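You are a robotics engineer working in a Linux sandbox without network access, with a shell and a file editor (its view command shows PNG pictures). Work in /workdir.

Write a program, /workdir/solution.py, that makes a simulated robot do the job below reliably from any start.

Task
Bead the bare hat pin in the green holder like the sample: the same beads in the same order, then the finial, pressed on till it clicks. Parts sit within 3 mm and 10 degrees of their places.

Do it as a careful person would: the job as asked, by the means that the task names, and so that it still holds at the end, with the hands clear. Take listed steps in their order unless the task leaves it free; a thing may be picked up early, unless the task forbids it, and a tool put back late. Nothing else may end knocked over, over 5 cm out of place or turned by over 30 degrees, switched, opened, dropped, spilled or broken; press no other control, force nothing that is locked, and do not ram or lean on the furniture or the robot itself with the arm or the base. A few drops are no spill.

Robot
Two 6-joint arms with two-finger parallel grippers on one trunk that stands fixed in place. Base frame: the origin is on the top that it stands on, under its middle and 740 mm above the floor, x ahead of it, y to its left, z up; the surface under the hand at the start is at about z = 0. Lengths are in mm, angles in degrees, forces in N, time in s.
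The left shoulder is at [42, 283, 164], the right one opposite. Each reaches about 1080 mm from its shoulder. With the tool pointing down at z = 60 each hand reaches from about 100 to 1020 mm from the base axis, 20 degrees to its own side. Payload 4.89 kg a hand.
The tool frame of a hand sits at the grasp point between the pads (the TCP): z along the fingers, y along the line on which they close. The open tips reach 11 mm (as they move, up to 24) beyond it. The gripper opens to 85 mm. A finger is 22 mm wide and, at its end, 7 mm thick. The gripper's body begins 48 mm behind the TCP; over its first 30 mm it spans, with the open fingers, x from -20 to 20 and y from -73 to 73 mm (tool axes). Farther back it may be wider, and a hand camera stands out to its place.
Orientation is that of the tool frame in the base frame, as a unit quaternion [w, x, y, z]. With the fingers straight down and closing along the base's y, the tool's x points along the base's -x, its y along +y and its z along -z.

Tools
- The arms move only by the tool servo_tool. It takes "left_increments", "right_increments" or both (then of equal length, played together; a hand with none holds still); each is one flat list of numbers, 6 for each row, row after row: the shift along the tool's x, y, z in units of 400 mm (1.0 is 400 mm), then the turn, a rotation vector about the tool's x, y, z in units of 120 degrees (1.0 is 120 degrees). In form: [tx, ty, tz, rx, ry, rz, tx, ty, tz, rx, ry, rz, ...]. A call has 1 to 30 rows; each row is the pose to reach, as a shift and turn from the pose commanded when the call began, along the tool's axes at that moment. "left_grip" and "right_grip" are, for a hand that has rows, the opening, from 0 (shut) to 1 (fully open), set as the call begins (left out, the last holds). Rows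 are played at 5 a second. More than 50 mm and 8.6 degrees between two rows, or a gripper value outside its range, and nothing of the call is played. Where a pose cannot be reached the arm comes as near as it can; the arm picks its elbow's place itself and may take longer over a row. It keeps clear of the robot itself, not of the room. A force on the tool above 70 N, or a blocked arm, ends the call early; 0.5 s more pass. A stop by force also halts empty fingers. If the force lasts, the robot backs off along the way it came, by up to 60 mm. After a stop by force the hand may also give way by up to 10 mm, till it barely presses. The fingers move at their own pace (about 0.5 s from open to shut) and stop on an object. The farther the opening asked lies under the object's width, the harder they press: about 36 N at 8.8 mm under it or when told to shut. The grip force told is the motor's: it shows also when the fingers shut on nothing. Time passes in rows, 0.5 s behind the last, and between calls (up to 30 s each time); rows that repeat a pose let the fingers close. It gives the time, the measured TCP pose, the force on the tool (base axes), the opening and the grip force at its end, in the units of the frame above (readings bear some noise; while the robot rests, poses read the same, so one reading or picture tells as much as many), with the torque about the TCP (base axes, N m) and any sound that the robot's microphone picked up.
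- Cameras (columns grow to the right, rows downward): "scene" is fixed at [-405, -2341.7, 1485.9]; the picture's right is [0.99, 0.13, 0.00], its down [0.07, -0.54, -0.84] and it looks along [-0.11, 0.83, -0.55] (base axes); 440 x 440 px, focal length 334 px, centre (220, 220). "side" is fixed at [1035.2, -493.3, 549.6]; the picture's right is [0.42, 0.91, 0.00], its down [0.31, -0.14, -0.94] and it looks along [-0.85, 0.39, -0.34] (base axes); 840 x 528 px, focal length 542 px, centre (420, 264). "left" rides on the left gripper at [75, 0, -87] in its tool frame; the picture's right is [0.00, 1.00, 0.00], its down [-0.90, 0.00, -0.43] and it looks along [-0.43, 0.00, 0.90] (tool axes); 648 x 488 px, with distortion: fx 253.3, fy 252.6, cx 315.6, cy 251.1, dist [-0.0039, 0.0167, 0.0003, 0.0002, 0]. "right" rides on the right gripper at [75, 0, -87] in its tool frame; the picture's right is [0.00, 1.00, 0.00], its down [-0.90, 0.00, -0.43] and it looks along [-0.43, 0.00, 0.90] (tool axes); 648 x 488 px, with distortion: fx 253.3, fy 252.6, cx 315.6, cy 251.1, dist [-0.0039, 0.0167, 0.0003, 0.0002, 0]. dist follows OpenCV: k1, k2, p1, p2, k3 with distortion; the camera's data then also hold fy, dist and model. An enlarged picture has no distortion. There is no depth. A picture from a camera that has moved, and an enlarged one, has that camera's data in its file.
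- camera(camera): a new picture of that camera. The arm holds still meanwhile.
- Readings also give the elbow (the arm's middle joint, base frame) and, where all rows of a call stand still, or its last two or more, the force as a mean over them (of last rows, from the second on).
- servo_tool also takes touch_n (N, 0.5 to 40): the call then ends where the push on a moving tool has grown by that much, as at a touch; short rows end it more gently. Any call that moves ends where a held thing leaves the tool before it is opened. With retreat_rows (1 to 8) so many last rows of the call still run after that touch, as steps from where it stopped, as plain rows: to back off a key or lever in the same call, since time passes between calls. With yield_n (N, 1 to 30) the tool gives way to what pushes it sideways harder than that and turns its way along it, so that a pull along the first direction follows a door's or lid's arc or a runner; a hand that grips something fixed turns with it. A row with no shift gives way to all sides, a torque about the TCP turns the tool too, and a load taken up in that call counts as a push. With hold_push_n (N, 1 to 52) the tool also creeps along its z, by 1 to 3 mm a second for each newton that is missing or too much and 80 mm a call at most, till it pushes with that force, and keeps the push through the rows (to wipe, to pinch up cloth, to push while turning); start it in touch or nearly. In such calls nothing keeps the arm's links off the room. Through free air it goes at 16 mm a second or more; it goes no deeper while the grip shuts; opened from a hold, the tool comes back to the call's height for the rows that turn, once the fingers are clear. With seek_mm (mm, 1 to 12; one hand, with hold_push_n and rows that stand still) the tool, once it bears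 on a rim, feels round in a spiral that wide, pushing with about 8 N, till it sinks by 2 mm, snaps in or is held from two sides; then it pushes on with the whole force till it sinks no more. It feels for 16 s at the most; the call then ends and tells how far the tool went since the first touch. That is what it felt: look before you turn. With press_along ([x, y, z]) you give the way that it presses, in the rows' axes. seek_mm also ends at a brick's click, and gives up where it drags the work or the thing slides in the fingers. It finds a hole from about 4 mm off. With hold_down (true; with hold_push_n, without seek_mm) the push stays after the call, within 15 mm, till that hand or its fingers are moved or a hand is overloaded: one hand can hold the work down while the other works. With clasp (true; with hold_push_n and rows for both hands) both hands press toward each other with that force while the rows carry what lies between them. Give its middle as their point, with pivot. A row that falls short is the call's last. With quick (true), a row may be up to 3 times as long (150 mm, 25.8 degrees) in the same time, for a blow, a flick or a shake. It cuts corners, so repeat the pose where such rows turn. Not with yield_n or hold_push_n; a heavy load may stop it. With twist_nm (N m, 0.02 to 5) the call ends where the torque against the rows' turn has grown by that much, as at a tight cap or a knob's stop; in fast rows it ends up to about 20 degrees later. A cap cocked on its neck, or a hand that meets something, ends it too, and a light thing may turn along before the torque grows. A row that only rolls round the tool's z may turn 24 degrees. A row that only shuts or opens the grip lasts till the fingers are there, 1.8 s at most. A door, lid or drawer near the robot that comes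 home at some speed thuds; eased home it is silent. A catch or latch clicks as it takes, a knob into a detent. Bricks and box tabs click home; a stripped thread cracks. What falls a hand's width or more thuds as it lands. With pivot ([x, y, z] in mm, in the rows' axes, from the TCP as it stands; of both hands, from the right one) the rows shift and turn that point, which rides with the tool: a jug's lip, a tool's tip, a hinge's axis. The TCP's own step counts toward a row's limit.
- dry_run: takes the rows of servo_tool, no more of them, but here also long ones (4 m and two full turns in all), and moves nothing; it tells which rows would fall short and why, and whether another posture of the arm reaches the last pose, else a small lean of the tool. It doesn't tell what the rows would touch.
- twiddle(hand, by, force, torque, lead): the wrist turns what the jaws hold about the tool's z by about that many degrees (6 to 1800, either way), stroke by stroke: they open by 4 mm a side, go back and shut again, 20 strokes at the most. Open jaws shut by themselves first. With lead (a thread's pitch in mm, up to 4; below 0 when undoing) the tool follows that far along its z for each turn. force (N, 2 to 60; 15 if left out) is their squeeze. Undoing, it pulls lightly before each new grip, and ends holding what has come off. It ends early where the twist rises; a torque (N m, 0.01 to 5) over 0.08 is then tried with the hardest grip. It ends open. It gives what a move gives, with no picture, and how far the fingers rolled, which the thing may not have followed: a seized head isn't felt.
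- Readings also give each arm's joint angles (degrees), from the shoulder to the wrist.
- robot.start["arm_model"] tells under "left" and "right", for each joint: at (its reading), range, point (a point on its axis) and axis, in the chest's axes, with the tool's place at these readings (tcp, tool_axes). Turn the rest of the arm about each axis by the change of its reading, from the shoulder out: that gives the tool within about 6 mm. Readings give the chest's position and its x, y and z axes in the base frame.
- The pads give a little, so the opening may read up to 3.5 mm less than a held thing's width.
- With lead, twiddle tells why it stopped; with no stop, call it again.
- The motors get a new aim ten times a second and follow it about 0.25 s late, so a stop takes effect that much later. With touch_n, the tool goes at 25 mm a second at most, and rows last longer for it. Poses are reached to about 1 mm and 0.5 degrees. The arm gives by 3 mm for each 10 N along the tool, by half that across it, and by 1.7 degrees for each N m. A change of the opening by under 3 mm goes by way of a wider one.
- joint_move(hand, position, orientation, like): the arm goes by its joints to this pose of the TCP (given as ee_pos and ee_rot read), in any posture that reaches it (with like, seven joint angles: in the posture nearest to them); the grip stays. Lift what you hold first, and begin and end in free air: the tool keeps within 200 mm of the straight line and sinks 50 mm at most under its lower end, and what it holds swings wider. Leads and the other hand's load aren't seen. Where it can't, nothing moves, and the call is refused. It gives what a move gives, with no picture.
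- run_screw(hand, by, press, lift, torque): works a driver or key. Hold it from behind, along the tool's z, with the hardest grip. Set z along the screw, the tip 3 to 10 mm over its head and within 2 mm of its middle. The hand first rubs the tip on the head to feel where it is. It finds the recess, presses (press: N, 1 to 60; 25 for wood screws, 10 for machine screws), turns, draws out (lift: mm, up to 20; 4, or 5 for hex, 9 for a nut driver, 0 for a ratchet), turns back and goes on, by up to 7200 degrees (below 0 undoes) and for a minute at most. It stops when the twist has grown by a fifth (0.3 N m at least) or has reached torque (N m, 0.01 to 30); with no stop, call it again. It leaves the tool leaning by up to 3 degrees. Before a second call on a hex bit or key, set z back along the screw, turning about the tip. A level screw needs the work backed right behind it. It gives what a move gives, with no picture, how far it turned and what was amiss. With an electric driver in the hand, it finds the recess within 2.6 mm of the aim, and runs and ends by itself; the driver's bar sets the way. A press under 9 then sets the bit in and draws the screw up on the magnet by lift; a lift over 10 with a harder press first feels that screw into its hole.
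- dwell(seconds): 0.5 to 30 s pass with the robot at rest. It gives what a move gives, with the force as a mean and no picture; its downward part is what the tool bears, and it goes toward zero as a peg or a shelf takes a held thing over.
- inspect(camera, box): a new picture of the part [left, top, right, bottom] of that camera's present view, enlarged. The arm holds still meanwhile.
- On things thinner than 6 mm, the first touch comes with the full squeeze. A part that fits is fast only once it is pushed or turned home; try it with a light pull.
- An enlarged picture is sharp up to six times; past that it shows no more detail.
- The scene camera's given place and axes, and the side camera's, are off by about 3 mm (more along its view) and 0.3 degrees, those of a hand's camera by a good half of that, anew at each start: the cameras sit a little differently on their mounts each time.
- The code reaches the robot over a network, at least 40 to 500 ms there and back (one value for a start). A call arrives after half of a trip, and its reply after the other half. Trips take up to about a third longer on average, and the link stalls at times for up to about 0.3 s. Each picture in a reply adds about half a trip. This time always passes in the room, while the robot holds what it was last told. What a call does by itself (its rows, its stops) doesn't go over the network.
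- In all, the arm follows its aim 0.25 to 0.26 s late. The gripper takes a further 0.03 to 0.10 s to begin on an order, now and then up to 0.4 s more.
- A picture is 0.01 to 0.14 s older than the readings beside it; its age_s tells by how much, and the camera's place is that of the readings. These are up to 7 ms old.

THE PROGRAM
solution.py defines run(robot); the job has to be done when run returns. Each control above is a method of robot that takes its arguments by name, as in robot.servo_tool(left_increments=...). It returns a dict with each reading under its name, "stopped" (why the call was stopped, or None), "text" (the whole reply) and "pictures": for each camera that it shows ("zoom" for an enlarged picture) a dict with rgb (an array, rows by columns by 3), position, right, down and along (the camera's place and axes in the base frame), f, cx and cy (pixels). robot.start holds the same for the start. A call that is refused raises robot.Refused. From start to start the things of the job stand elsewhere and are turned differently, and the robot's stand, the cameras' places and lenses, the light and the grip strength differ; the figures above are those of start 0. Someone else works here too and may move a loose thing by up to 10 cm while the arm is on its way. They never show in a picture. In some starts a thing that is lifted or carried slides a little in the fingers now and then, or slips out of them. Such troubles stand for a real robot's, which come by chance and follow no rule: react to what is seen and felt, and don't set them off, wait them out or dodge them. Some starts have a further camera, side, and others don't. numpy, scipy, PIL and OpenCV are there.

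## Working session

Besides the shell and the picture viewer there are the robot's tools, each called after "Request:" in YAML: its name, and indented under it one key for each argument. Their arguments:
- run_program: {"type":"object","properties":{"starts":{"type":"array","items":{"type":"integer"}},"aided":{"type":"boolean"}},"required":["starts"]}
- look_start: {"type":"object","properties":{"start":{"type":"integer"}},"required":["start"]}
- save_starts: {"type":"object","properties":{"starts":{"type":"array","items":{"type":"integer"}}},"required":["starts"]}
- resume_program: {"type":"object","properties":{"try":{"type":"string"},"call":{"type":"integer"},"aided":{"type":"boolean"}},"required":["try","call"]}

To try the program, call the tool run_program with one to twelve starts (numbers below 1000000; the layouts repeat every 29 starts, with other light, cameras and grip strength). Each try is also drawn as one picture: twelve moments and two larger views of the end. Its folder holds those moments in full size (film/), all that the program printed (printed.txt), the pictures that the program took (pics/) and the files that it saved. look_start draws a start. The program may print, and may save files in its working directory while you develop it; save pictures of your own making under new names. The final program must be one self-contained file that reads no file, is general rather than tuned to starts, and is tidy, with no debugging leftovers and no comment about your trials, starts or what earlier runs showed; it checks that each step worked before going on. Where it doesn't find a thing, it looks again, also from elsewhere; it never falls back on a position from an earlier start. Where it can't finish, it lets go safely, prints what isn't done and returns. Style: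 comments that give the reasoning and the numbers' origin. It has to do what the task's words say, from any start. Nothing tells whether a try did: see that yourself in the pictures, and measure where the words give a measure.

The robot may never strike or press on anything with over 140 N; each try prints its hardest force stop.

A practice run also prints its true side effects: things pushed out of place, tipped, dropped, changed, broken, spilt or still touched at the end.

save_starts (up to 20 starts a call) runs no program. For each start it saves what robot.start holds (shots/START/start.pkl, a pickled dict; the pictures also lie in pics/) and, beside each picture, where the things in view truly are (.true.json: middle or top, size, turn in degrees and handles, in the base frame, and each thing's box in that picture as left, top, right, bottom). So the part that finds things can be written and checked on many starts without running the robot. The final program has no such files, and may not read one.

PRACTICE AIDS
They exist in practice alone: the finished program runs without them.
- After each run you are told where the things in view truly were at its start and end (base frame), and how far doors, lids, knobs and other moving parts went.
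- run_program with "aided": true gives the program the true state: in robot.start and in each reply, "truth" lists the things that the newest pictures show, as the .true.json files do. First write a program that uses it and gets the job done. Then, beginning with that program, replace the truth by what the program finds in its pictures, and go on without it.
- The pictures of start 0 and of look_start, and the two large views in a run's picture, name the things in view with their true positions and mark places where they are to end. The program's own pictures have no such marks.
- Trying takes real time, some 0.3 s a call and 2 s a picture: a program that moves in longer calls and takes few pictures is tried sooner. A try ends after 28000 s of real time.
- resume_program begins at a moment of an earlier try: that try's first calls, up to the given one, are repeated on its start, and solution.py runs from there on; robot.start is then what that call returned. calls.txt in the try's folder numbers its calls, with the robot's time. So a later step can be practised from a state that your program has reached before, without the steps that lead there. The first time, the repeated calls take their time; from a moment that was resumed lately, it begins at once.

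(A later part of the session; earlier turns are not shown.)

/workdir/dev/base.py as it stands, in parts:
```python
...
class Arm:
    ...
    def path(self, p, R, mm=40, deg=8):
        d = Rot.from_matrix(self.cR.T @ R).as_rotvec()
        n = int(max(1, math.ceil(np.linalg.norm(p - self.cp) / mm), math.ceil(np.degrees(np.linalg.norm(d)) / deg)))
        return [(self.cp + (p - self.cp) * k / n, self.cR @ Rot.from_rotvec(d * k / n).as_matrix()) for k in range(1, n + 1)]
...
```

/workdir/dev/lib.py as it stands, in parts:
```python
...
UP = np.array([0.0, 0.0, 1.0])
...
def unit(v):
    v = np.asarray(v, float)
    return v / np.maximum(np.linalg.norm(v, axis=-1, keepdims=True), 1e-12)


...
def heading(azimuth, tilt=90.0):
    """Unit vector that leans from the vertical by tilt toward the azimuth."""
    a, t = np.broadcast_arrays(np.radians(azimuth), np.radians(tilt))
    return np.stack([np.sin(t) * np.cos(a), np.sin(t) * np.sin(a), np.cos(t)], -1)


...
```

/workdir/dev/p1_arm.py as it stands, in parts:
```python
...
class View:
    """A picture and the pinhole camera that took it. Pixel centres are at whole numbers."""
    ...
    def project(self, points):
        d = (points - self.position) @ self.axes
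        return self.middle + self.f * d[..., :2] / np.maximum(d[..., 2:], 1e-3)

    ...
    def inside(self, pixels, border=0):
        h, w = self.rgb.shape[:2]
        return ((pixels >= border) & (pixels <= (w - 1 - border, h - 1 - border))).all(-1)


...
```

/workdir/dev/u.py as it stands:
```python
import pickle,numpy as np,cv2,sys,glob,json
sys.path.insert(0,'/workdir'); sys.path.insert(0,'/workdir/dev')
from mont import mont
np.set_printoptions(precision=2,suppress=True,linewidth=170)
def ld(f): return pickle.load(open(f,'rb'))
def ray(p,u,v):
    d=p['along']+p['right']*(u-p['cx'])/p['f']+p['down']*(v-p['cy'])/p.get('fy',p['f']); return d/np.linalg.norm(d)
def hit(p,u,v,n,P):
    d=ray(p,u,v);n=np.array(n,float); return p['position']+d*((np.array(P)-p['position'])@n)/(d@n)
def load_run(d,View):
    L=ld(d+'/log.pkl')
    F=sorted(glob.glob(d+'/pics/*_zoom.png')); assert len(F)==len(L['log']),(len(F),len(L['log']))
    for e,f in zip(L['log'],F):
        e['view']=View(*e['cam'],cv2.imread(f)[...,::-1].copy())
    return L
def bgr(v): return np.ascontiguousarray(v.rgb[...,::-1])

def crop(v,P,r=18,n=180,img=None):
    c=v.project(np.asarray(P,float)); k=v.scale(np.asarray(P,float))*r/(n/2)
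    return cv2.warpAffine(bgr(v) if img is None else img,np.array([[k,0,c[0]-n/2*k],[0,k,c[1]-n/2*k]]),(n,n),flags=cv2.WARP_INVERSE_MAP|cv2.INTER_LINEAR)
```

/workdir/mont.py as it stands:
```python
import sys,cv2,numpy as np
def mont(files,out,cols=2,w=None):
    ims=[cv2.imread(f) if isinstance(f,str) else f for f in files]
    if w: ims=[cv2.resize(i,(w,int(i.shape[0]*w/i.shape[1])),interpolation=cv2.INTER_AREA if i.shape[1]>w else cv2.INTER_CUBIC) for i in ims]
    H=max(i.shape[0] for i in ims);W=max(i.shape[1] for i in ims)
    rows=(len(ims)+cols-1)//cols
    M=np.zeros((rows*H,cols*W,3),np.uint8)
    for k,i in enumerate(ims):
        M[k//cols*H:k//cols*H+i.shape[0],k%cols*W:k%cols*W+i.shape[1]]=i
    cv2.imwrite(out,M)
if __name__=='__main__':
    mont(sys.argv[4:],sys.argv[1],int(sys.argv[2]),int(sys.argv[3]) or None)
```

View /tmp/m.png

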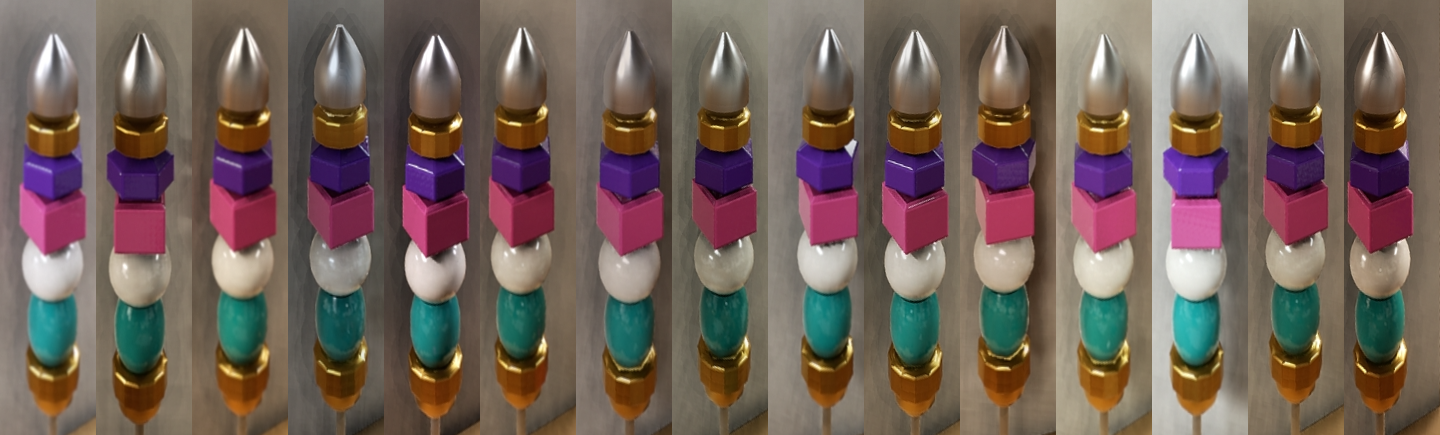

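View /tmp/m2.png

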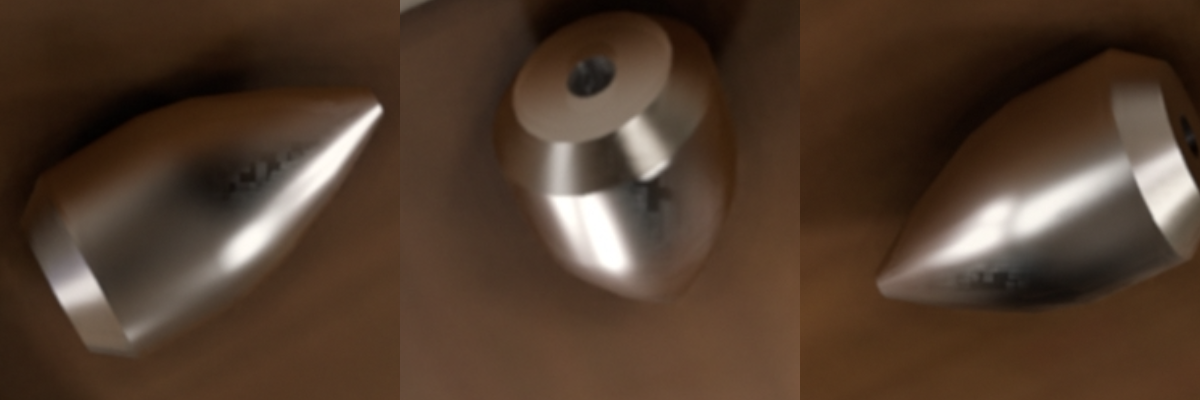

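```bash
cd /workdir
cat > dev/p2_vision.py <<'E'

# ---------------------------------------------------------------------------------------------
# Shapes, and fitting their edges to pictures
# ---------------------------------------------------------------------------------------------

class Shape:
    """Short pieces of the edges of convex solids, each with the normals of its two faces.
    A piece shows as outline where one face looks at the camera, as a crease where both do."""

    def __init__(self, pieces):
        table = np.array(pieces, float)
        self.point, self.along, self.face_a, self.face_b = (table[:, k:k + 3] for k in (0, 3, 6, 9))
        self.crease, self.rim = table[:, 12] > 0, table[:, 12] > 1

    def seen(self, centre, R, view):
        """Indices, pixels, unit normals in the picture and lengths (mm) of the pieces in sight."""
        sight = (view.position - centre) @ R - self.point
        a, b = (sight * self.face_a).sum(1), (sight * self.face_b).sum(1)
        grazing = 0.12 * np.linalg.norm(sight[0])     # faces seen at under 7 degrees show no edge
        k = np.flatnonzero((a * b < 0) | (self.crease & (a > grazing) & (b > grazing)))
        pixels = view.project(centre + self.point[k] @ R.T)
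        along = view.project(centre + (self.point[k] + self.along[k]) @ R.T) - pixels
        return k, pixels, unit(along[:, ::-1] * [1, -1]), np.linalg.norm(along, axis=1) / view.scale(centre)


def solid_edges(rings, step):
    """Edge pieces of the convex solid spanned by rings of corners [ring, corner, xyz]."""
    rings = np.asarray(rings, float)
    ahead = np.roll(rings, -1, 1)
    faces = unit(np.cross(ahead[1:] - rings[:-1], rings[1:] - ahead[:-1]))
    cap = np.broadcast_to(UP, (1,) + rings.shape[1:])
    bands = np.concatenate([-cap, faces, cap])
    pieces = []
    for group in ((rings, ahead, bands[:-1], bands[1:]), (rings[:-1], rings[1:], faces, np.roll(faces, 1, 1))):
        for a, b, face_a, face_b in zip(*(g.reshape(-1, 3) for g in group)):
            n = math.ceil(np.linalg.norm(b - a) / step)
            crease = face_a @ face_b < math.cos(math.radians(25))
            pieces += [[*(a + (b - a) * (k + 0.5) / n), *((b - a) / n), *face_a, *face_b, crease] for k in range(n)]
    return pieces


def turned_edges(profile, sides=24, step=1.5, phase=0.0):
    """A solid of revolution, or a regular prism, from its (radius, height) profile."""
    corners = heading(phase + np.arange(sides) * 360.0 / sides)
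    return solid_edges([r * corners + z * UP for r, z in profile], step)


def box_edges(size, centre, step):
    corners = np.array([(-1, -1, 0), (1, -1, 0), (1, 1, 0), (-1, 1, 0)]) * size / 2 + centre
    return solid_edges([corners - size[2] / 2 * UP, corners + size[2] / 2 * UP], step)


def rim_edges(radius, z):
    """The rim of a hole in the end face at this height."""
    out, face = heading(np.arange(16) * 22.5), np.sign(z) * UP
    return [[*(radius * o + z * UP), *(np.cross(UP, o) * radius * math.pi / 8), *face, *face, 2] for o in out]


def aimed(view, point, radius, scale):
    """The part of a picture about a point, as if taken straight at it with scale pixels per mm."""
    along = unit(point - view.position)
    right = unit(np.cross(view.axes[:, 1], along))
    half = round(radius * scale)
    patch = View(view.position, np.stack([right, np.cross(along, right), along], 1),
                 scale * np.linalg.norm(point - view.position), half, half)
    grid = np.stack(np.meshgrid(*[np.arange(2 * half + 1)] * 2), -1)
    source = view.project(view.position + patch.ray(grid)).astype(np.float32)
    shrink = view.scale(point) / scale
    rgb = view.rgb.astype(np.float32)
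    if shrink > 1.2:
        rgb = cv2.GaussianBlur(rgb, (0, 0), 0.4 * shrink)
    patch.rgb = cv2.remap(rgb, source, None, cv2.INTER_CUBIC, borderMode=cv2.BORDER_REPLICATE).clip(0, 255)
    return patch


def sample_at(image, pixels):
    flat = np.ascontiguousarray(pixels, np.float32).reshape(len(pixels), -1, 2)
    values = cv2.remap(image, flat, None, cv2.INTER_LINEAR, borderMode=cv2.BORDER_REPLICATE)
    return values.reshape(pixels.shape[:-1] + image.shape[2:])


def strength(slope, brightness):
    """0 to 1 for an edge of so many grey levels per pixel: one half at a slope of 2.5 % of the
    brightness. It saturates, so that the finial's faint outline counts beside its highlights."""
    square = (slope / (0.025 * (brightness + 25))) ** 2
    return square / (1 + square)


def edge_maps(view, bins=12):
    """Edge strength for each of the directions that an edge's normal may have."""
    image = cv2.GaussianBlur(view.rgb.astype(np.float32), (0, 0), 0.9)
    gx, gy = (cv2.Sobel(image, cv2.CV_32F, k, 1 - k, scale=1 / 8) for k in (1, 0))
    xx, xy, yy = (cv2.GaussianBlur((a * b).mean(2), (0, 0), 0.8) for a, b in ((gx, gx), (gx, gy), (gy, gy)))
    brightness = image.mean(2)
    maps = []
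    for t in np.arange(bins) * math.pi / bins:
        across = xx * math.cos(t) ** 2 + 2 * xy * math.cos(t) * math.sin(t) + yy * math.sin(t) ** 2
        slope = np.sqrt(np.maximum(across, 0)) - np.sqrt(np.maximum(xx + yy - across, 0))
        maps.append(strength(np.maximum(slope, 0), brightness))
    return np.array(maps, np.float32)


def normal_bin(normals, bins=12):
    return np.round(np.arctan2(normals[..., 1], normals[..., 0]) * bins / math.pi).astype(int) % bins


def find_edges(view, pixels, normals, reach):
    """Along each normal, the offset (pixels) of the likeliest edge within reach, and its strength."""
    n = math.ceil(2 * reach) + 2
    steps = np.arange(-n - 2, n + 3) / 2
    beside = normals[:, ::-1] * [1, -1]
    line = pixels[:, None] + steps[:, None] * normals[:, None]
    image = view.rgb.astype(np.float32, copy=False)
    profile = sum(sample_at(image, line + s * beside[:, None]) for s in (-1.5, -0.5, 0.5, 1.5)) / 4
    slope = np.sqrt((ndimage.gaussian_filter1d(profile, 1.4, 1, order=1, mode='nearest') ** 2).mean(2)) * 2
    before, here, after = slope[:, 1:-3], slope[:, 2:-2], slope[:, 3:-1]
    power = strength(here, profile[:, 2:-2].mean(2)) * ((here >= before) & (here > after))
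    best = (power * (1 + here / (here.max(1, keepdims=True) + 1e-6))
            * np.exp(-0.5 * (steps[2:-2] / (0.6 * reach)) ** 2)).argmax(1)
    a, b, c, power = (v[np.arange(len(best)), best] for v in (before, here, after, power))
    offset = steps[2:-2][best] + 0.25 * np.clip((a - c) / np.minimum(a - 2 * b + c, -1e-6), -1, 1)
    return offset, power * view.inside(pixels, 3)


def refine(scene, spread, reaches):
    """Move a model onto the edges in the pictures, searching less far (mm) at each round.
    scene(x) lists (shape, centre, R, view); x starts at 0, give or take its spread."""
    spread = np.asarray(spread, float)
    x = np.zeros(len(spread))
    for reach in reaches:
        now = scene(x)
        nudged = [scene(x + d) for d in np.diag(spread * 1e-3)]
        rows, misses, weights = [], [], []
        for i, (shape, centre, R, view) in enumerate(now):
            k, pixels, normals, lengths = shape.seen(centre, R, view)
            scale = view.scale(centre)
            offset, power = find_edges(view, pixels, normals, max(reach * scale, 1.0))
            moved = [v.project(c + s.point[k] @ M.T) for s, c, M, v in (other[i] for other in nudged)]
            rows.append(((np.array(moved) - pixels) * normals).sum(-1).T * 1e3 / scale)
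            misses.append(offset / scale)
            weights.append(power * lengths * np.where(shape.rim[k], 3.0, 1.0))
        J, miss, weight = np.vstack(rows), np.concatenate(misses), np.concatenate(weights)
        step = np.zeros(len(x))
        for width in (1.0, 0.5, 0.35, 0.35):     # stray edges lose their say, round by round
            w = weight / (1 + ((miss - J @ step) / (width * reach)) ** 2) ** 2 / (0.3 + reach) ** 2
            step = np.linalg.solve((J.T * w) @ J + np.eye(len(x)), (J.T * w) @ miss - x / spread)
        x = x + step * spread
    return x


def edge_support(shape, centre, R, view, reach):
    """For each piece in sight: its index, its length and how well an edge bears it out (0 to 1)."""
    k, pixels, normals, lengths = shape.seen(centre, R, view)
    reach = max(reach * view.scale(centre), 1.0)
    offset, power = find_edges(view, pixels, normals, reach)
    return k, lengths, power * np.exp(-0.5 * (offset / reach) ** 2)


def moved_pose(centre, R, x):
    """A pose shifted by x[:3] (mm) and turned by x[3:6] (degrees), along the base's axes."""
    return centre + x[:3], Rotation.from_rotvec(np.radians(x[3:6])).as_matrix() @ R

E
cat > dev/ev_cal.py <<'E'
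from u import *
from lib import *
def draw(shape,centre,R,v,img=None,z=1,reach=0.3):
    img=cv2.resize(bgr(v).astype(np.uint8),None,fx=z,fy=z,interpolation=cv2.INTER_CUBIC) if img is None else img
    k,px,n,l=shape.seen(centre,R,v); _,_,s=edge_support(shape,centre,R,v,reach)
    for p,ss in zip(px,s):
        cv2.circle(img,tuple(int(round(t*16)) for t in (p+.5)*z-.5),12,(0,int(255*ss),int(255*(1-ss))),-1,cv2.LINE_AA,4)
    return img
E
cat dev/p0_head.py dev/p1_arm.py dev/p2_vision.py > dev/lib.py
cat > /tmp/t.py <<'E'
import sys; sys.path.insert(0,'/workdir/dev')
from ev_cal import *
import time
def pinshape(p):
    return Shape(turned_edges([(p[0],8),(p[0],p[1]-1),(p[0]-1,p[1])],24,4)+turned_edges([(4,p[1]),(p[2],p[3]),(p[2],p[4])],24,1.5)+turned_edges([(p[5],p[4]),(p[5],187-p[6]),(p[7],187)],16,1.5))
P0=np.array([10,80,7,85.5,89,1.45,2.4,0.55])
sh=pinshape(P0)
def remount(v,x):
    return View(v.position+v.axes@x[:3],v.axes@Rotation.from_rotvec(np.radians(x[3:6])).as_matrix(),v.f,*v.middle,v.rgb)
out={}
for d in sorted(glob.glob('runs/00[78]_start*')):
    L=load_run(d,View)
    c=np.array([t for t in L['truth'] if t['name'].startswith('bare')][0]['centre'])*[1,1,0.]
    V=[e['view'] for e in L['log'] if e['tag'] in('pin','tip')]
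    for v in V: v.rgb=v.rgb.astype('f4')
    t=time.time()
    scene=lambda x:[(sh,c+x[6:9],np.eye(3),remount(v,x)) for v in V]
    x=refine(scene,[2,2,2,.2,.2,.2,3,3,1],(5,4,3,2,1.5,1,.7,.5,.3,.3))
    sup=[edge_support(*s,0.25) for s in scene(x)]
    print(d,x,np.array([(l*s).sum()/l.sum() for k,l,s in sup]),round(time.time()-t,1))
    if d.endswith('start6'): mont([draw(*s) for s in scene(x)],'/tmp/m.png',3)
E
python3 /tmp/t.py
```

```text
runs/007_start10 [-0.53  0.8  -0.58  0.04 -0.    0.12 -1.41  0.2   0.68] [0.56 0.61 0.57 0.64 0.69 0.11 0.14] 0.6
runs/007_start2 [-0.68 -0.06  0.48 -0.11  0.29 -0.2  -0.21 -1.05  0.19] [0.64 0.39 0.42 0.36 0.26 0.08 0.15] 0.7
runs/007_start8 [-1.11 -1.02  1.45 -0.04 -0.01 -0.07 -0.89  0.19  0.86] [0.56 0.63 0.68 0.52 0.7  0.14 0.15] 0.6
runs/008_start0 [-0.29 -2.04  1.77  0.02 -0.16 -0.13 -0.95 -0.43  0.65] [0.75 0.72 0.76 0.75 0.15 0.17] 0.6
runs/008_start12 [-0.46  1.05  0.17  0.01  0.09  0.11 -0.65  0.81  0.32] [0.7  0.73 0.65 0.73 0.14 0.16] 0.5
runs/008_start15 [ 2.18 -0.05  1.36 -0.13 -0.04  0.02  1.44  0.36  1.01] [0.68 0.67 0.69 0.66 0.12 0.18] 0.6
runs/008_start17 [-0.83 -1.51  3.05 -0.16 -0.07  0.    1.28 -0.53 -0.43] [0.72 0.67 0.64 0.73 0.16 0.09] 0.6
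runs/008_start18 [ 0.34 -0.11 -3.1  -0.14 -0.14  0.12  0.4   0.29  0.48] [0.76 0.75 0.79 0.72 0.16 0.16] 0.5
runs/008_start21 [-1.05  0.35  0.16  0.28 -0.26  0.14  0.93  0.32  0.53] [0.68 0.63 0.39 0.31 0.02 0.17] 0.6
runs/008_start22 [ 0.98 -0.59  0.86 -0.14 -0.2  -0.07 -0.63  1.17  0.16] [0.71 0.75 0.78 0.71 0.11 0.19] 0.5
runs/008_start24 [ 0.28 -0.01 -1.02 -0.07  0.03 -0.04  0.83  0.28  1.62] [0.68 0.69 0.67 0.72 0.17 0.16] 0.5
runs/008_start28 [-0.25 -0.89 -2.77 -0.03  0.1  -0.11  0.21  1.72  0.48] [0.71 0.38 0.33 0.7  0.14 0.15] 0.5
runs/008_start4 [ 0.9   1.1  -0.17  0.06  0.02 -0.21 -0.37 -0.99  0.95] [0.66 0.6  0.72 0.68 0.16 0.16] 0.6
runs/008_start6 [-1.9  -1.35 -3.32 -0.05  0.01  0.09 -0.45 -2.63  1.17] [0.72 0.37 0.79 0.71 0.14 0.1 ] 0.5
runs/008_start7 [-0.02  0.76 -0.03 -0.19  0.13  0.06  1.68 -2.29  0.13] [0.38 0.82 0.41 0.38 0.06 0.12] 0.6
```

View /tmp/m.png

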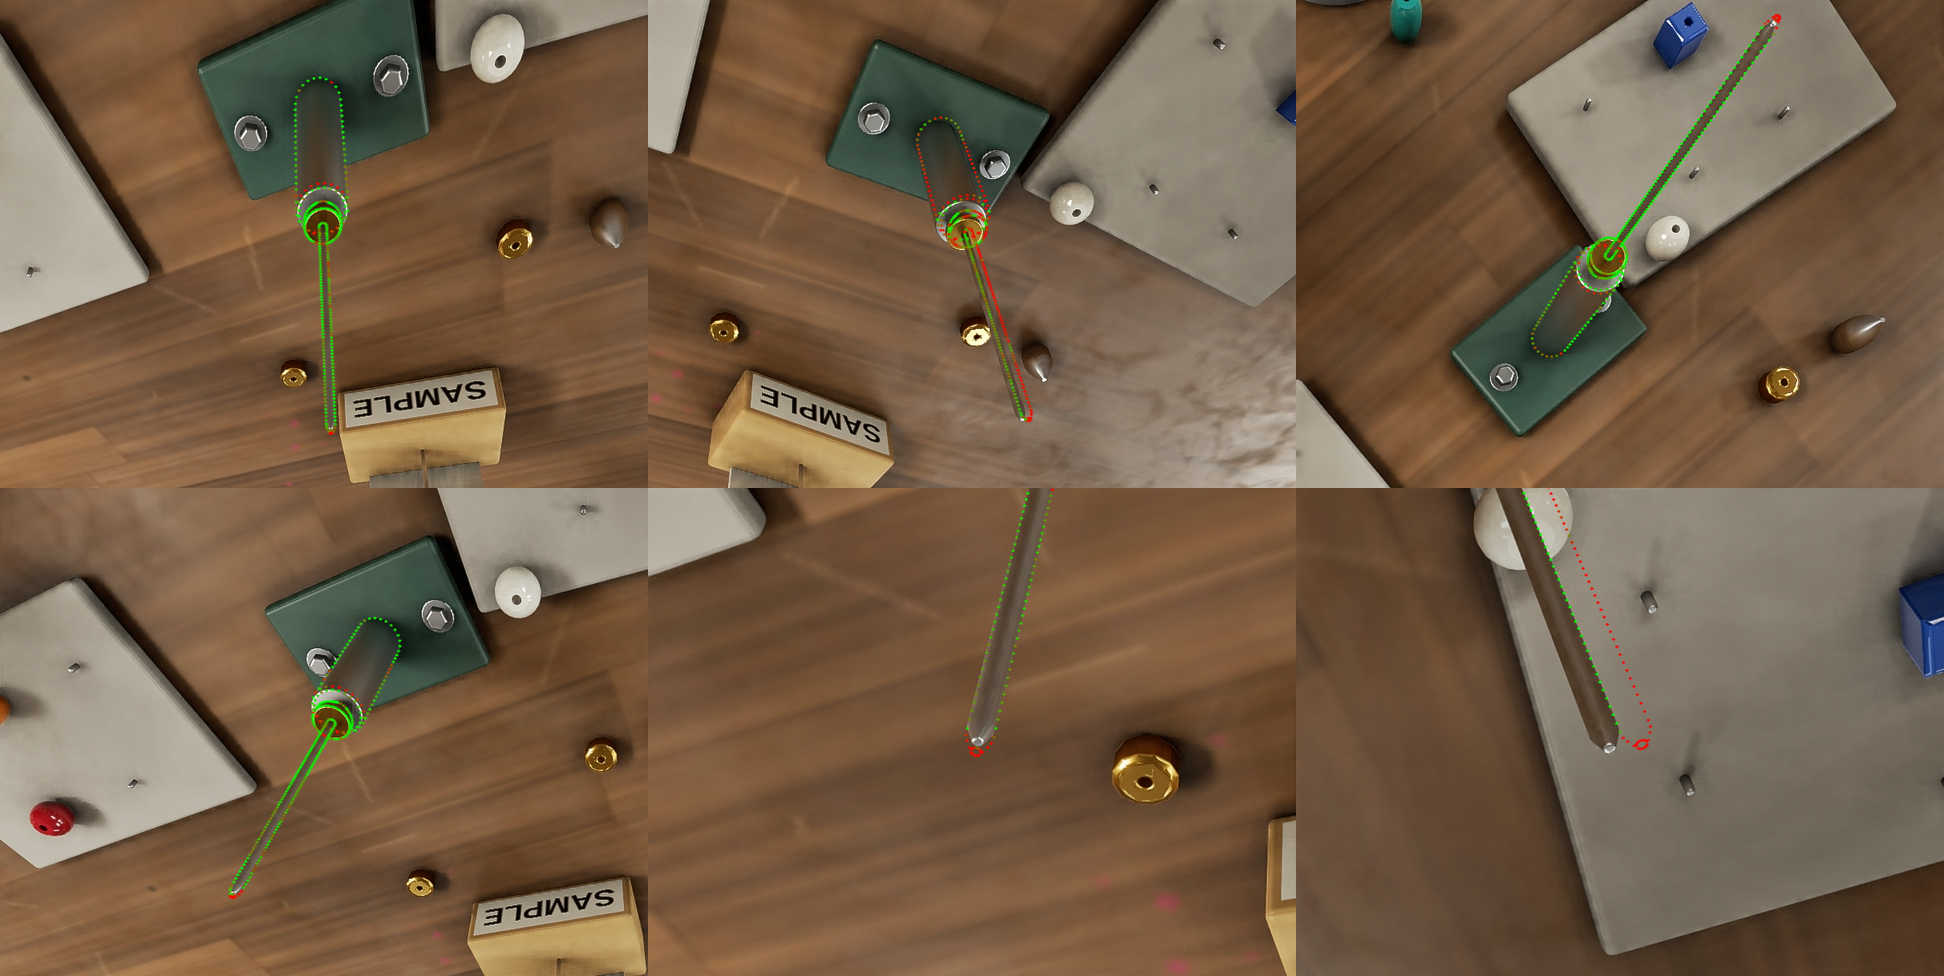

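```bash
cd /workdir; cat >> dev/p2_vision.py <<'E'

def shift_windows(maps, span):
    """Edge maps arranged so that [bin, row, column] gives all shifts up to span about a pixel."""
    padded = np.pad(maps, ((0, 0), (span, span), (span, span)))
    return np.lib.stride_tricks.sliding_window_view(padded, (2 * span + 1,) * 2, (1, 2))


def shift_scores(shape, centre, R, view, windows, zoom=1.0):
    """Length of edge (mm) that the picture bears out, for each shift of the model across it.
    Each piece pays 0.25 to begin with, so that a pose gains nothing by merely having more edges."""
    k, pixels, normals, lengths = shape.seen(centre, R, view)
    lengths = lengths * np.where(shape.rim[k], 2.0, 1.0) * view.inside(pixels)
    column, row = np.clip(np.round(pixels * zoom).astype(int), 0, np.array(windows.shape[2:0:-1]) - 1).T
    return np.tensordot(lengths.astype(np.float32), windows[normal_bin(normals), row, column], 1) - 0.25 * lengths.sum()


def best_shift(shape, centre, R, view, span):
    """The shift in pixels (span mm at most) that puts a model best onto the picture's edges."""
    span = math.ceil(span * view.scale(centre))
    maps = ndimage.gaussian_filter(edge_maps(view), (0, 1, 1))
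    scores = shift_scores(shape, centre, R, view, shift_windows(maps, span))
    return np.array(np.unravel_index(scores.argmax(), scores.shape))[::-1] - span


def remounted(view, x):
    """The view with its camera shifted by x[:3] (mm) and turned by x[3:6] (degrees) in its own axes."""
    spin = Rotation.from_rotvec(np.radians(x[3:6])).as_matrix()
    return View(view.position + view.axes @ x[:3], view.axes @ spin, view.f, *view.middle, view.rgb)

E
cat dev/p0_head.py dev/p1_arm.py dev/p2_vision.py > dev/lib.py
cat > /tmp/t.py <<'E'
import sys; sys.path.insert(0,'/workdir/dev')
from ev_cal import *
from scipy.optimize import least_squares
import time
names='postr posttop bevel stopr stopz1 stoptop pinr cone tipr tipz washr washy washz px py pz'.split()
def pinshape(p):
    e=turned_edges([(p[0],8),(p[0],p[1]-p[2]),(p[0]-p[2],p[1])],24,80)
    e+=turned_edges([(4,p[1]),(p[3],p[4]),(p[3],p[5])],24,100)
    for z0,z1 in zip(np.linspace(p[5],p[9]-p[7],40),np.linspace(p[5],p[9]-p[7],40)[1:]): e+=[q[:12]+[0] for q in turned_edges([(p[6],z0),(p[6],z1)],16,100) if abs(q[5])>1e-6]
    e+=[q for q in turned_edges([(p[6],p[9]-p[7]),(p[8],p[9])],16,100) if q[2]>p[9]-p[7]+.01]
    for s in(-1,1): e+=[[q[0],q[1]+s*p[11]]+q[2:] for q in turned_edges([(p[10],8),(p[10],p[12])],24,100) if q[2]>p[12]-.01]
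    return Shape(e)
P0=np.array([10,80,1,7,85.5,88.5,1.45,2.4,0.55,186.5,7.5,32.5,9.5])
def fullshape(p):
    e=turned_edges([(p[0],8),(p[0],p[1]-p[2]),(p[0]-p[2],p[1])],24,4)
    e+=turned_edges([(4,p[1]),(p[3],p[4]),(p[3],p[5])],24,100)+turned_edges([(p[6],p[5]),(p[6],p[9]-p[7]),(p[8],p[9])],16,2.6)
    for s in(-1,1): e+=[[q[0],q[1]+s*p[11]]+q[2:] for q in turned_edges([(p[10],8),(p[10],p[12])],24,100) if q[2]>p[12]-.01]
    return Shape(e)
data=[]
sh=fullshape(P0); I=np.eye(3); sp=np.array([2,2,2,.2,.2,.2,3,3,1])
for d in sorted(glob.glob('runs/00[78]_start*')):
    L=load_run(d,View)
    c=np.array([t for t in L['truth'] if t['name'].startswith('bare')][0]['centre'])*[1,1,0.]
    V=[e['view'] for e in L['log'] if e['tag'] in('pin','tip')]
    for v in V: v.rgb=v.rgb.astype('f4')
    pts=[c+[0,0,85 if v.scale(c+85*UP)<4 and i<len(V)-2 else 186] for i,v in enumerate(V)]
    tgt=[v.project(P)+best_shift(sh,c,I,v,7) for v,P in zip(V,pts)]
    x0=least_squares(lambda x:np.r_[np.concatenate([(remounted(v,x).project(P+x[6:])-t)/v.scale(P)/.4 for v,P,t in zip(V,pts,tgt)]),x/sp],np.zeros(9),loss='soft_l1').x
    x=x0+refine(lambda x:[(sh,c+(x0+x)[6:9],I,remounted(v,x0+x)) for v in V],sp,(1.2,1,.7,.5,.3,.3))
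    sup=[edge_support(sh,c+x[6:],I,remounted(v,x),0.25) for v in V]
    print(d[5:],x,np.array([(l*s).sum()/l.sum() for k,l,s in sup]))
    data.append([d,c,V,x])
for it in range(3):
    cache={}
    def shp(y):
        k=tuple(y)
        if k not in cache: cache[k]=fullshape(P0+y)
        return cache[k]
    def scene(y):
        s=shp(y[:13]); return [(s,c+(x+y[13+9*i:22+9*i])[6:]*[1,1,0],I,remounted(v,x+y[13+9*i:22+9*i])) for i,(d,c,V,x) in enumerate(data[3:9]) for v in V]
    y=refine(scene,np.r_[[.3]*13,np.tile(sp*.5,6)],(1,.5,.3) if it==0 else (.4,))
    P0=P0+y[:13]; print(dict(zip(names,P0.round(2).tolist())))
    for i in range(6): data[3+i][3]=data[3+i][3]+y[13+9*i:22+9*i]
sh=fullshape(P0)
for d,c,V,x in data[3:9]: print(d[5:],x)
d,c,V,x=data[4]
mont([draw(sh,c+x[6:]*[1,1,0],I,aimed(remounted(V[k],x),c+z*UP,r,200/r),reach=.15) for k,z,r in((0,85,16),(2,85,16),(4,184,6),(5,184,6))],'/tmp/m.png',4)
E
python3 /tmp/t.py
```

```text
007_start10 [-0.68  1.31 -0.87  0.02  0.04  0.06 -1.27  0.14  0.87] [0.54 0.63 0.59 0.62 0.7  0.1  0.14]
007_start2 [ 1.5   0.85  3.35  0.09  0.24 -0.01 -0.91 -0.07  0.94] [0.65 0.71 0.7  0.71 0.72 0.12 0.14]
007_start8 [-1.1  -1.36  1.86 -0.05 -0.01  0.01 -0.87  0.2   0.54] [0.57 0.63 0.66 0.51 0.7  0.12 0.13]
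008_start0 [-0.28 -2.01  1.8   0.02 -0.16 -0.13 -0.92 -0.47  0.73] [0.73 0.69 0.74 0.74 0.13 0.16]
008_start12 [-0.31  1.54  0.12  0.09  0.06  0.17 -0.62  0.81  1.16] [0.66 0.72 0.66 0.66 0.11 0.14]
008_start15 [ 2.25 -0.36  1.33 -0.21 -0.06  0.03  1.42  0.35  0.96] [0.68 0.67 0.69 0.67 0.11 0.15]
008_start17 [-2.62 -0.89  1.13 -0.1  -0.05 -0.02 -0.67 -1.09  1.14] [0.71 0.74 0.66 0.71 0.14 0.15]
008_start18 [ 0.21  0.28 -3.53 -0.08 -0.11  0.05  0.29  0.35  1.26] [0.76 0.73 0.78 0.71 0.14 0.14]
008_start21 [-3.09 -0.66 -2.74 -0.05  0.01  0.09  0.93  0.31  1.01] [0.66 0.65 0.74 0.6  0.11 0.17]
008_start22 [ 1.03 -0.62  1.04 -0.17 -0.22 -0.05 -0.54  1.13  0.37] [0.7  0.75 0.77 0.71 0.11 0.17]
008_start24 [ 0.34 -0.1  -0.89 -0.05  0.01 -0.08  0.81  0.28  1.6 ] [0.67 0.69 0.67 0.7  0.14 0.14]
008_start28 [-0.85  0.86 -0.81 -0.01  0.13 -0.16  1.89 -0.34  0.63] [0.7  0.43 0.66 0.7  0.13 0.14]
008_start4 [ 0.83  1.54 -0.42  0.1   0.03 -0.24 -0.32 -1.03  1.05] [0.65 0.6  0.71 0.63 0.15 0.15]
008_start6 [ 0.03 -0.73 -3.01 -0.    0.06  0.01  0.95 -1.08  1.21] [0.71 0.72 0.76 0.7  0.13 0.17]
008_start7 [ 2.85  0.94  0.86  0.09 -0.01 -0.07 -0.15 -1.1   0.33] [0.72 0.77 0.75 0.74 0.1  0.09]
{'postr': 10.05, 'posttop': 80.14, 'bevel': 0.83, 'stopr': 6.77, 'stopz1': 85.64, 'stoptop': 88.97, 'pinr': 1.44, 'cone': 2.35, 'tipr': 0.64, 'tipz': 186.61, 'washr': 7.5, 'washy': 32.09, 'washz': 8.97}
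{'postr': 10.05, 'posttop': 80.18, 'bevel': 0.8, 'stopr': 6.76, 'stopz1': 85.69, 'stoptop': 89.02, 'pinr': 1.44, 'cone': 2.31, 'tipr': 0.65, 'tipz': 186.64, 'washr': 7.52, 'washy': 32.06, 'washz': 8.87}
{'postr': 10.05, 'posttop': 80.24, 'bevel': 0.77, 'stopr': 6.76, 'stopz1': 85.71, 'stoptop': 89.04, 'pinr': 1.44, 'cone': 2.26, 'tipr': 0.67, 'tipz': 186.68, 'washr': 7.53, 'washy': 32.05, 'washz': 8.82}
008_start0 [-0.35 -1.83  1.82  0.03 -0.15 -0.13 -0.86 -0.53  0.73]
008_start12 [-0.43  1.1   0.48  0.04  0.09  0.14 -0.56  0.81  1.16]
008_start15 [ 2.41 -0.45  1.51 -0.15 -0.06  0.02  1.34  0.57  0.96]
008_start17 [-2.55 -1.13  1.43 -0.11 -0.06 -0.06 -0.63 -1.11  1.14]
008_start18 [ 0.18  0.22 -3.61 -0.1  -0.1   0.05  0.28  0.31  1.26]
008_start21 [-3.18 -1.15 -2.72 -0.15  0.04  0.14  0.88  0.34  1.01]
```

View /tmp/m.png

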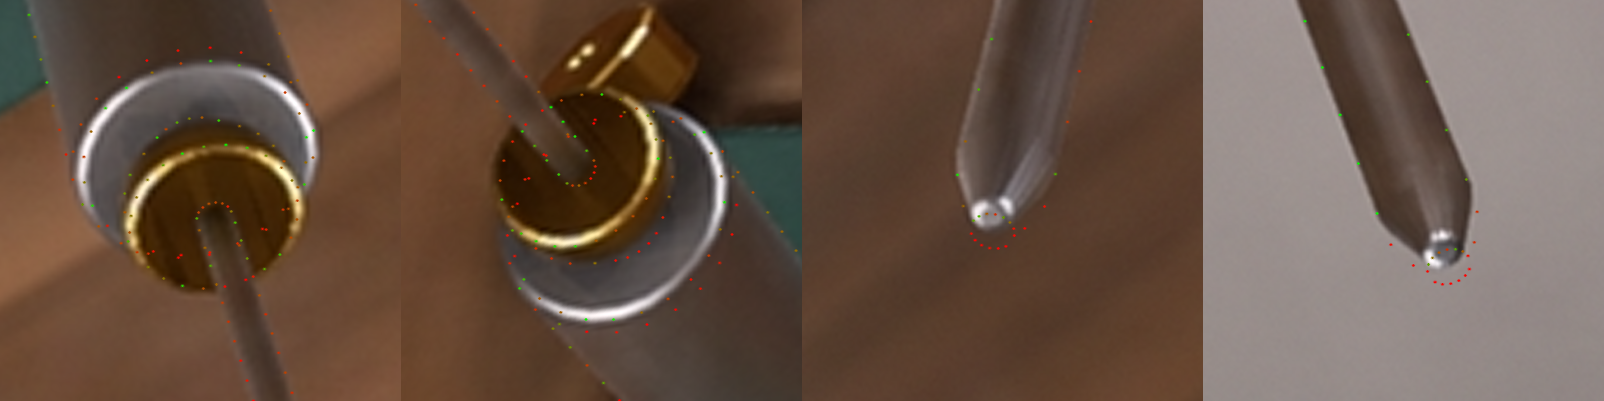

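```bash
cd /workdir && ls -la . dev runs
```

```text
.:
total 68
drwxr-xr-x  7 agent agent  4096 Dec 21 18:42 .
drwxr-xr-x 22 root  root   4096 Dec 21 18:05 ..
drwxr-xr-x  2 agent agent  4096 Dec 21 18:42 dev
-rw-r--r--  1 agent agent   642 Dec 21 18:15 mont.py
drwxr-xr-x  2 agent agent  4096 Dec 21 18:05 pics
drwxr-xr-x 23 agent agent  4096 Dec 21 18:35 runs
drwxr-xr-x 31 agent agent  4096 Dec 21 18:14 shots
-rw-r--r--  1 agent agent 26333 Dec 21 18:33 solution.py
drwxr-xr-x  3 agent agent  4096 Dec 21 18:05 start0
-rw-r--r--  1 agent agent   589 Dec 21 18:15 tools_truth.py

dev:
total 108
drwxr-xr-x 2 agent agent  4096 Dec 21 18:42 .
drwxr-xr-x 7 agent agent  4096 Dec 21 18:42 ..
-rw-r--r-- 1 agent agent  3699 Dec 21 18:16 base.py
-rw-r--r-- 1 agent agent  1193 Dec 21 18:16 e1.py
-rw-r--r-- 1 agent agent  1428 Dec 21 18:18 e2.py
-rw-r--r-- 1 agent agent  5302 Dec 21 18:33 e3.py
-rw-r--r-- 1 agent agent   441 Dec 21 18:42 ev_cal.py
-rw-r--r-- 1 agent agent  2084 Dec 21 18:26 fake.py
-rw-r--r-- 1 agent agent 31186 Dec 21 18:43 lib.py
-rw-r--r-- 1 agent agent  1609 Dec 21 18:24 p0_head.py
-rw-r--r-- 1 agent agent 19422 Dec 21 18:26 p1_arm.py
-rw-r--r-- 1 agent agent 10155 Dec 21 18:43 p2_vision.py
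-rw-r--r-- 1 agent agent  1065 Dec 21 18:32 u.py

runs:
total 92
drwxr-xr-x 23 agent agent 4096 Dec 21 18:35 .
drwxr-xr-x  7 agent agent 4096 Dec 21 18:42 ..
drwxr-xr-x  3 agent agent 4096 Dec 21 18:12 002_start1
drwxr-xr-x  4 agent agent 4096 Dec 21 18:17 004_start0
drwxr-xr-x  4 agent agent 4096 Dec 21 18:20 005_start0
drwxr-xr-x  4 agent agent 4096 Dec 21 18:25 006_start2
drwxr-xr-x  4 agent agent 4096 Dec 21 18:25 006_start6
drwxr-xr-x  4 agent agent 4096 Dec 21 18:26 006_start8
drwxr-xr-x  4 agent agent 4096 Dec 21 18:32 007_start10
drwxr-xr-x  4 agent agent 4096 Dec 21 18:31 007_start2
drwxr-xr-x  4 agent agent 4096 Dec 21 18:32 007_start8
drwxr-xr-x  4 agent agent 4096 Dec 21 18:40 008_start0
drwxr-xr-x  4 agent agent 4096 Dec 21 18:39 008_start12
drwxr-xr-x  4 agent agent 4096 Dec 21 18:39 008_start15
drwxr-xr-x  4 agent agent 4096 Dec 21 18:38 008_start17
drwxr-xr-x  4 agent agent 4096 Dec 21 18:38 008_start18
drwxr-xr-x  4 agent agent 4096 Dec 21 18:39 008_start21
drwxr-xr-x  4 agent agent 4096 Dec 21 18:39 008_start22
drwxr-xr-x  4 agent agent 4096 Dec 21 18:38 008_start24
drwxr-xr-x  4 agent agent 4096 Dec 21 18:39 008_start28
drwxr-xr-x  4 agent agent 4096 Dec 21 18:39 008_start4
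drwxr-xr-x  4 agent agent 4096 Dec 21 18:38 008_start6
drwxr-xr-x  4 agent agent 4096 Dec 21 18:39 008_start7
```

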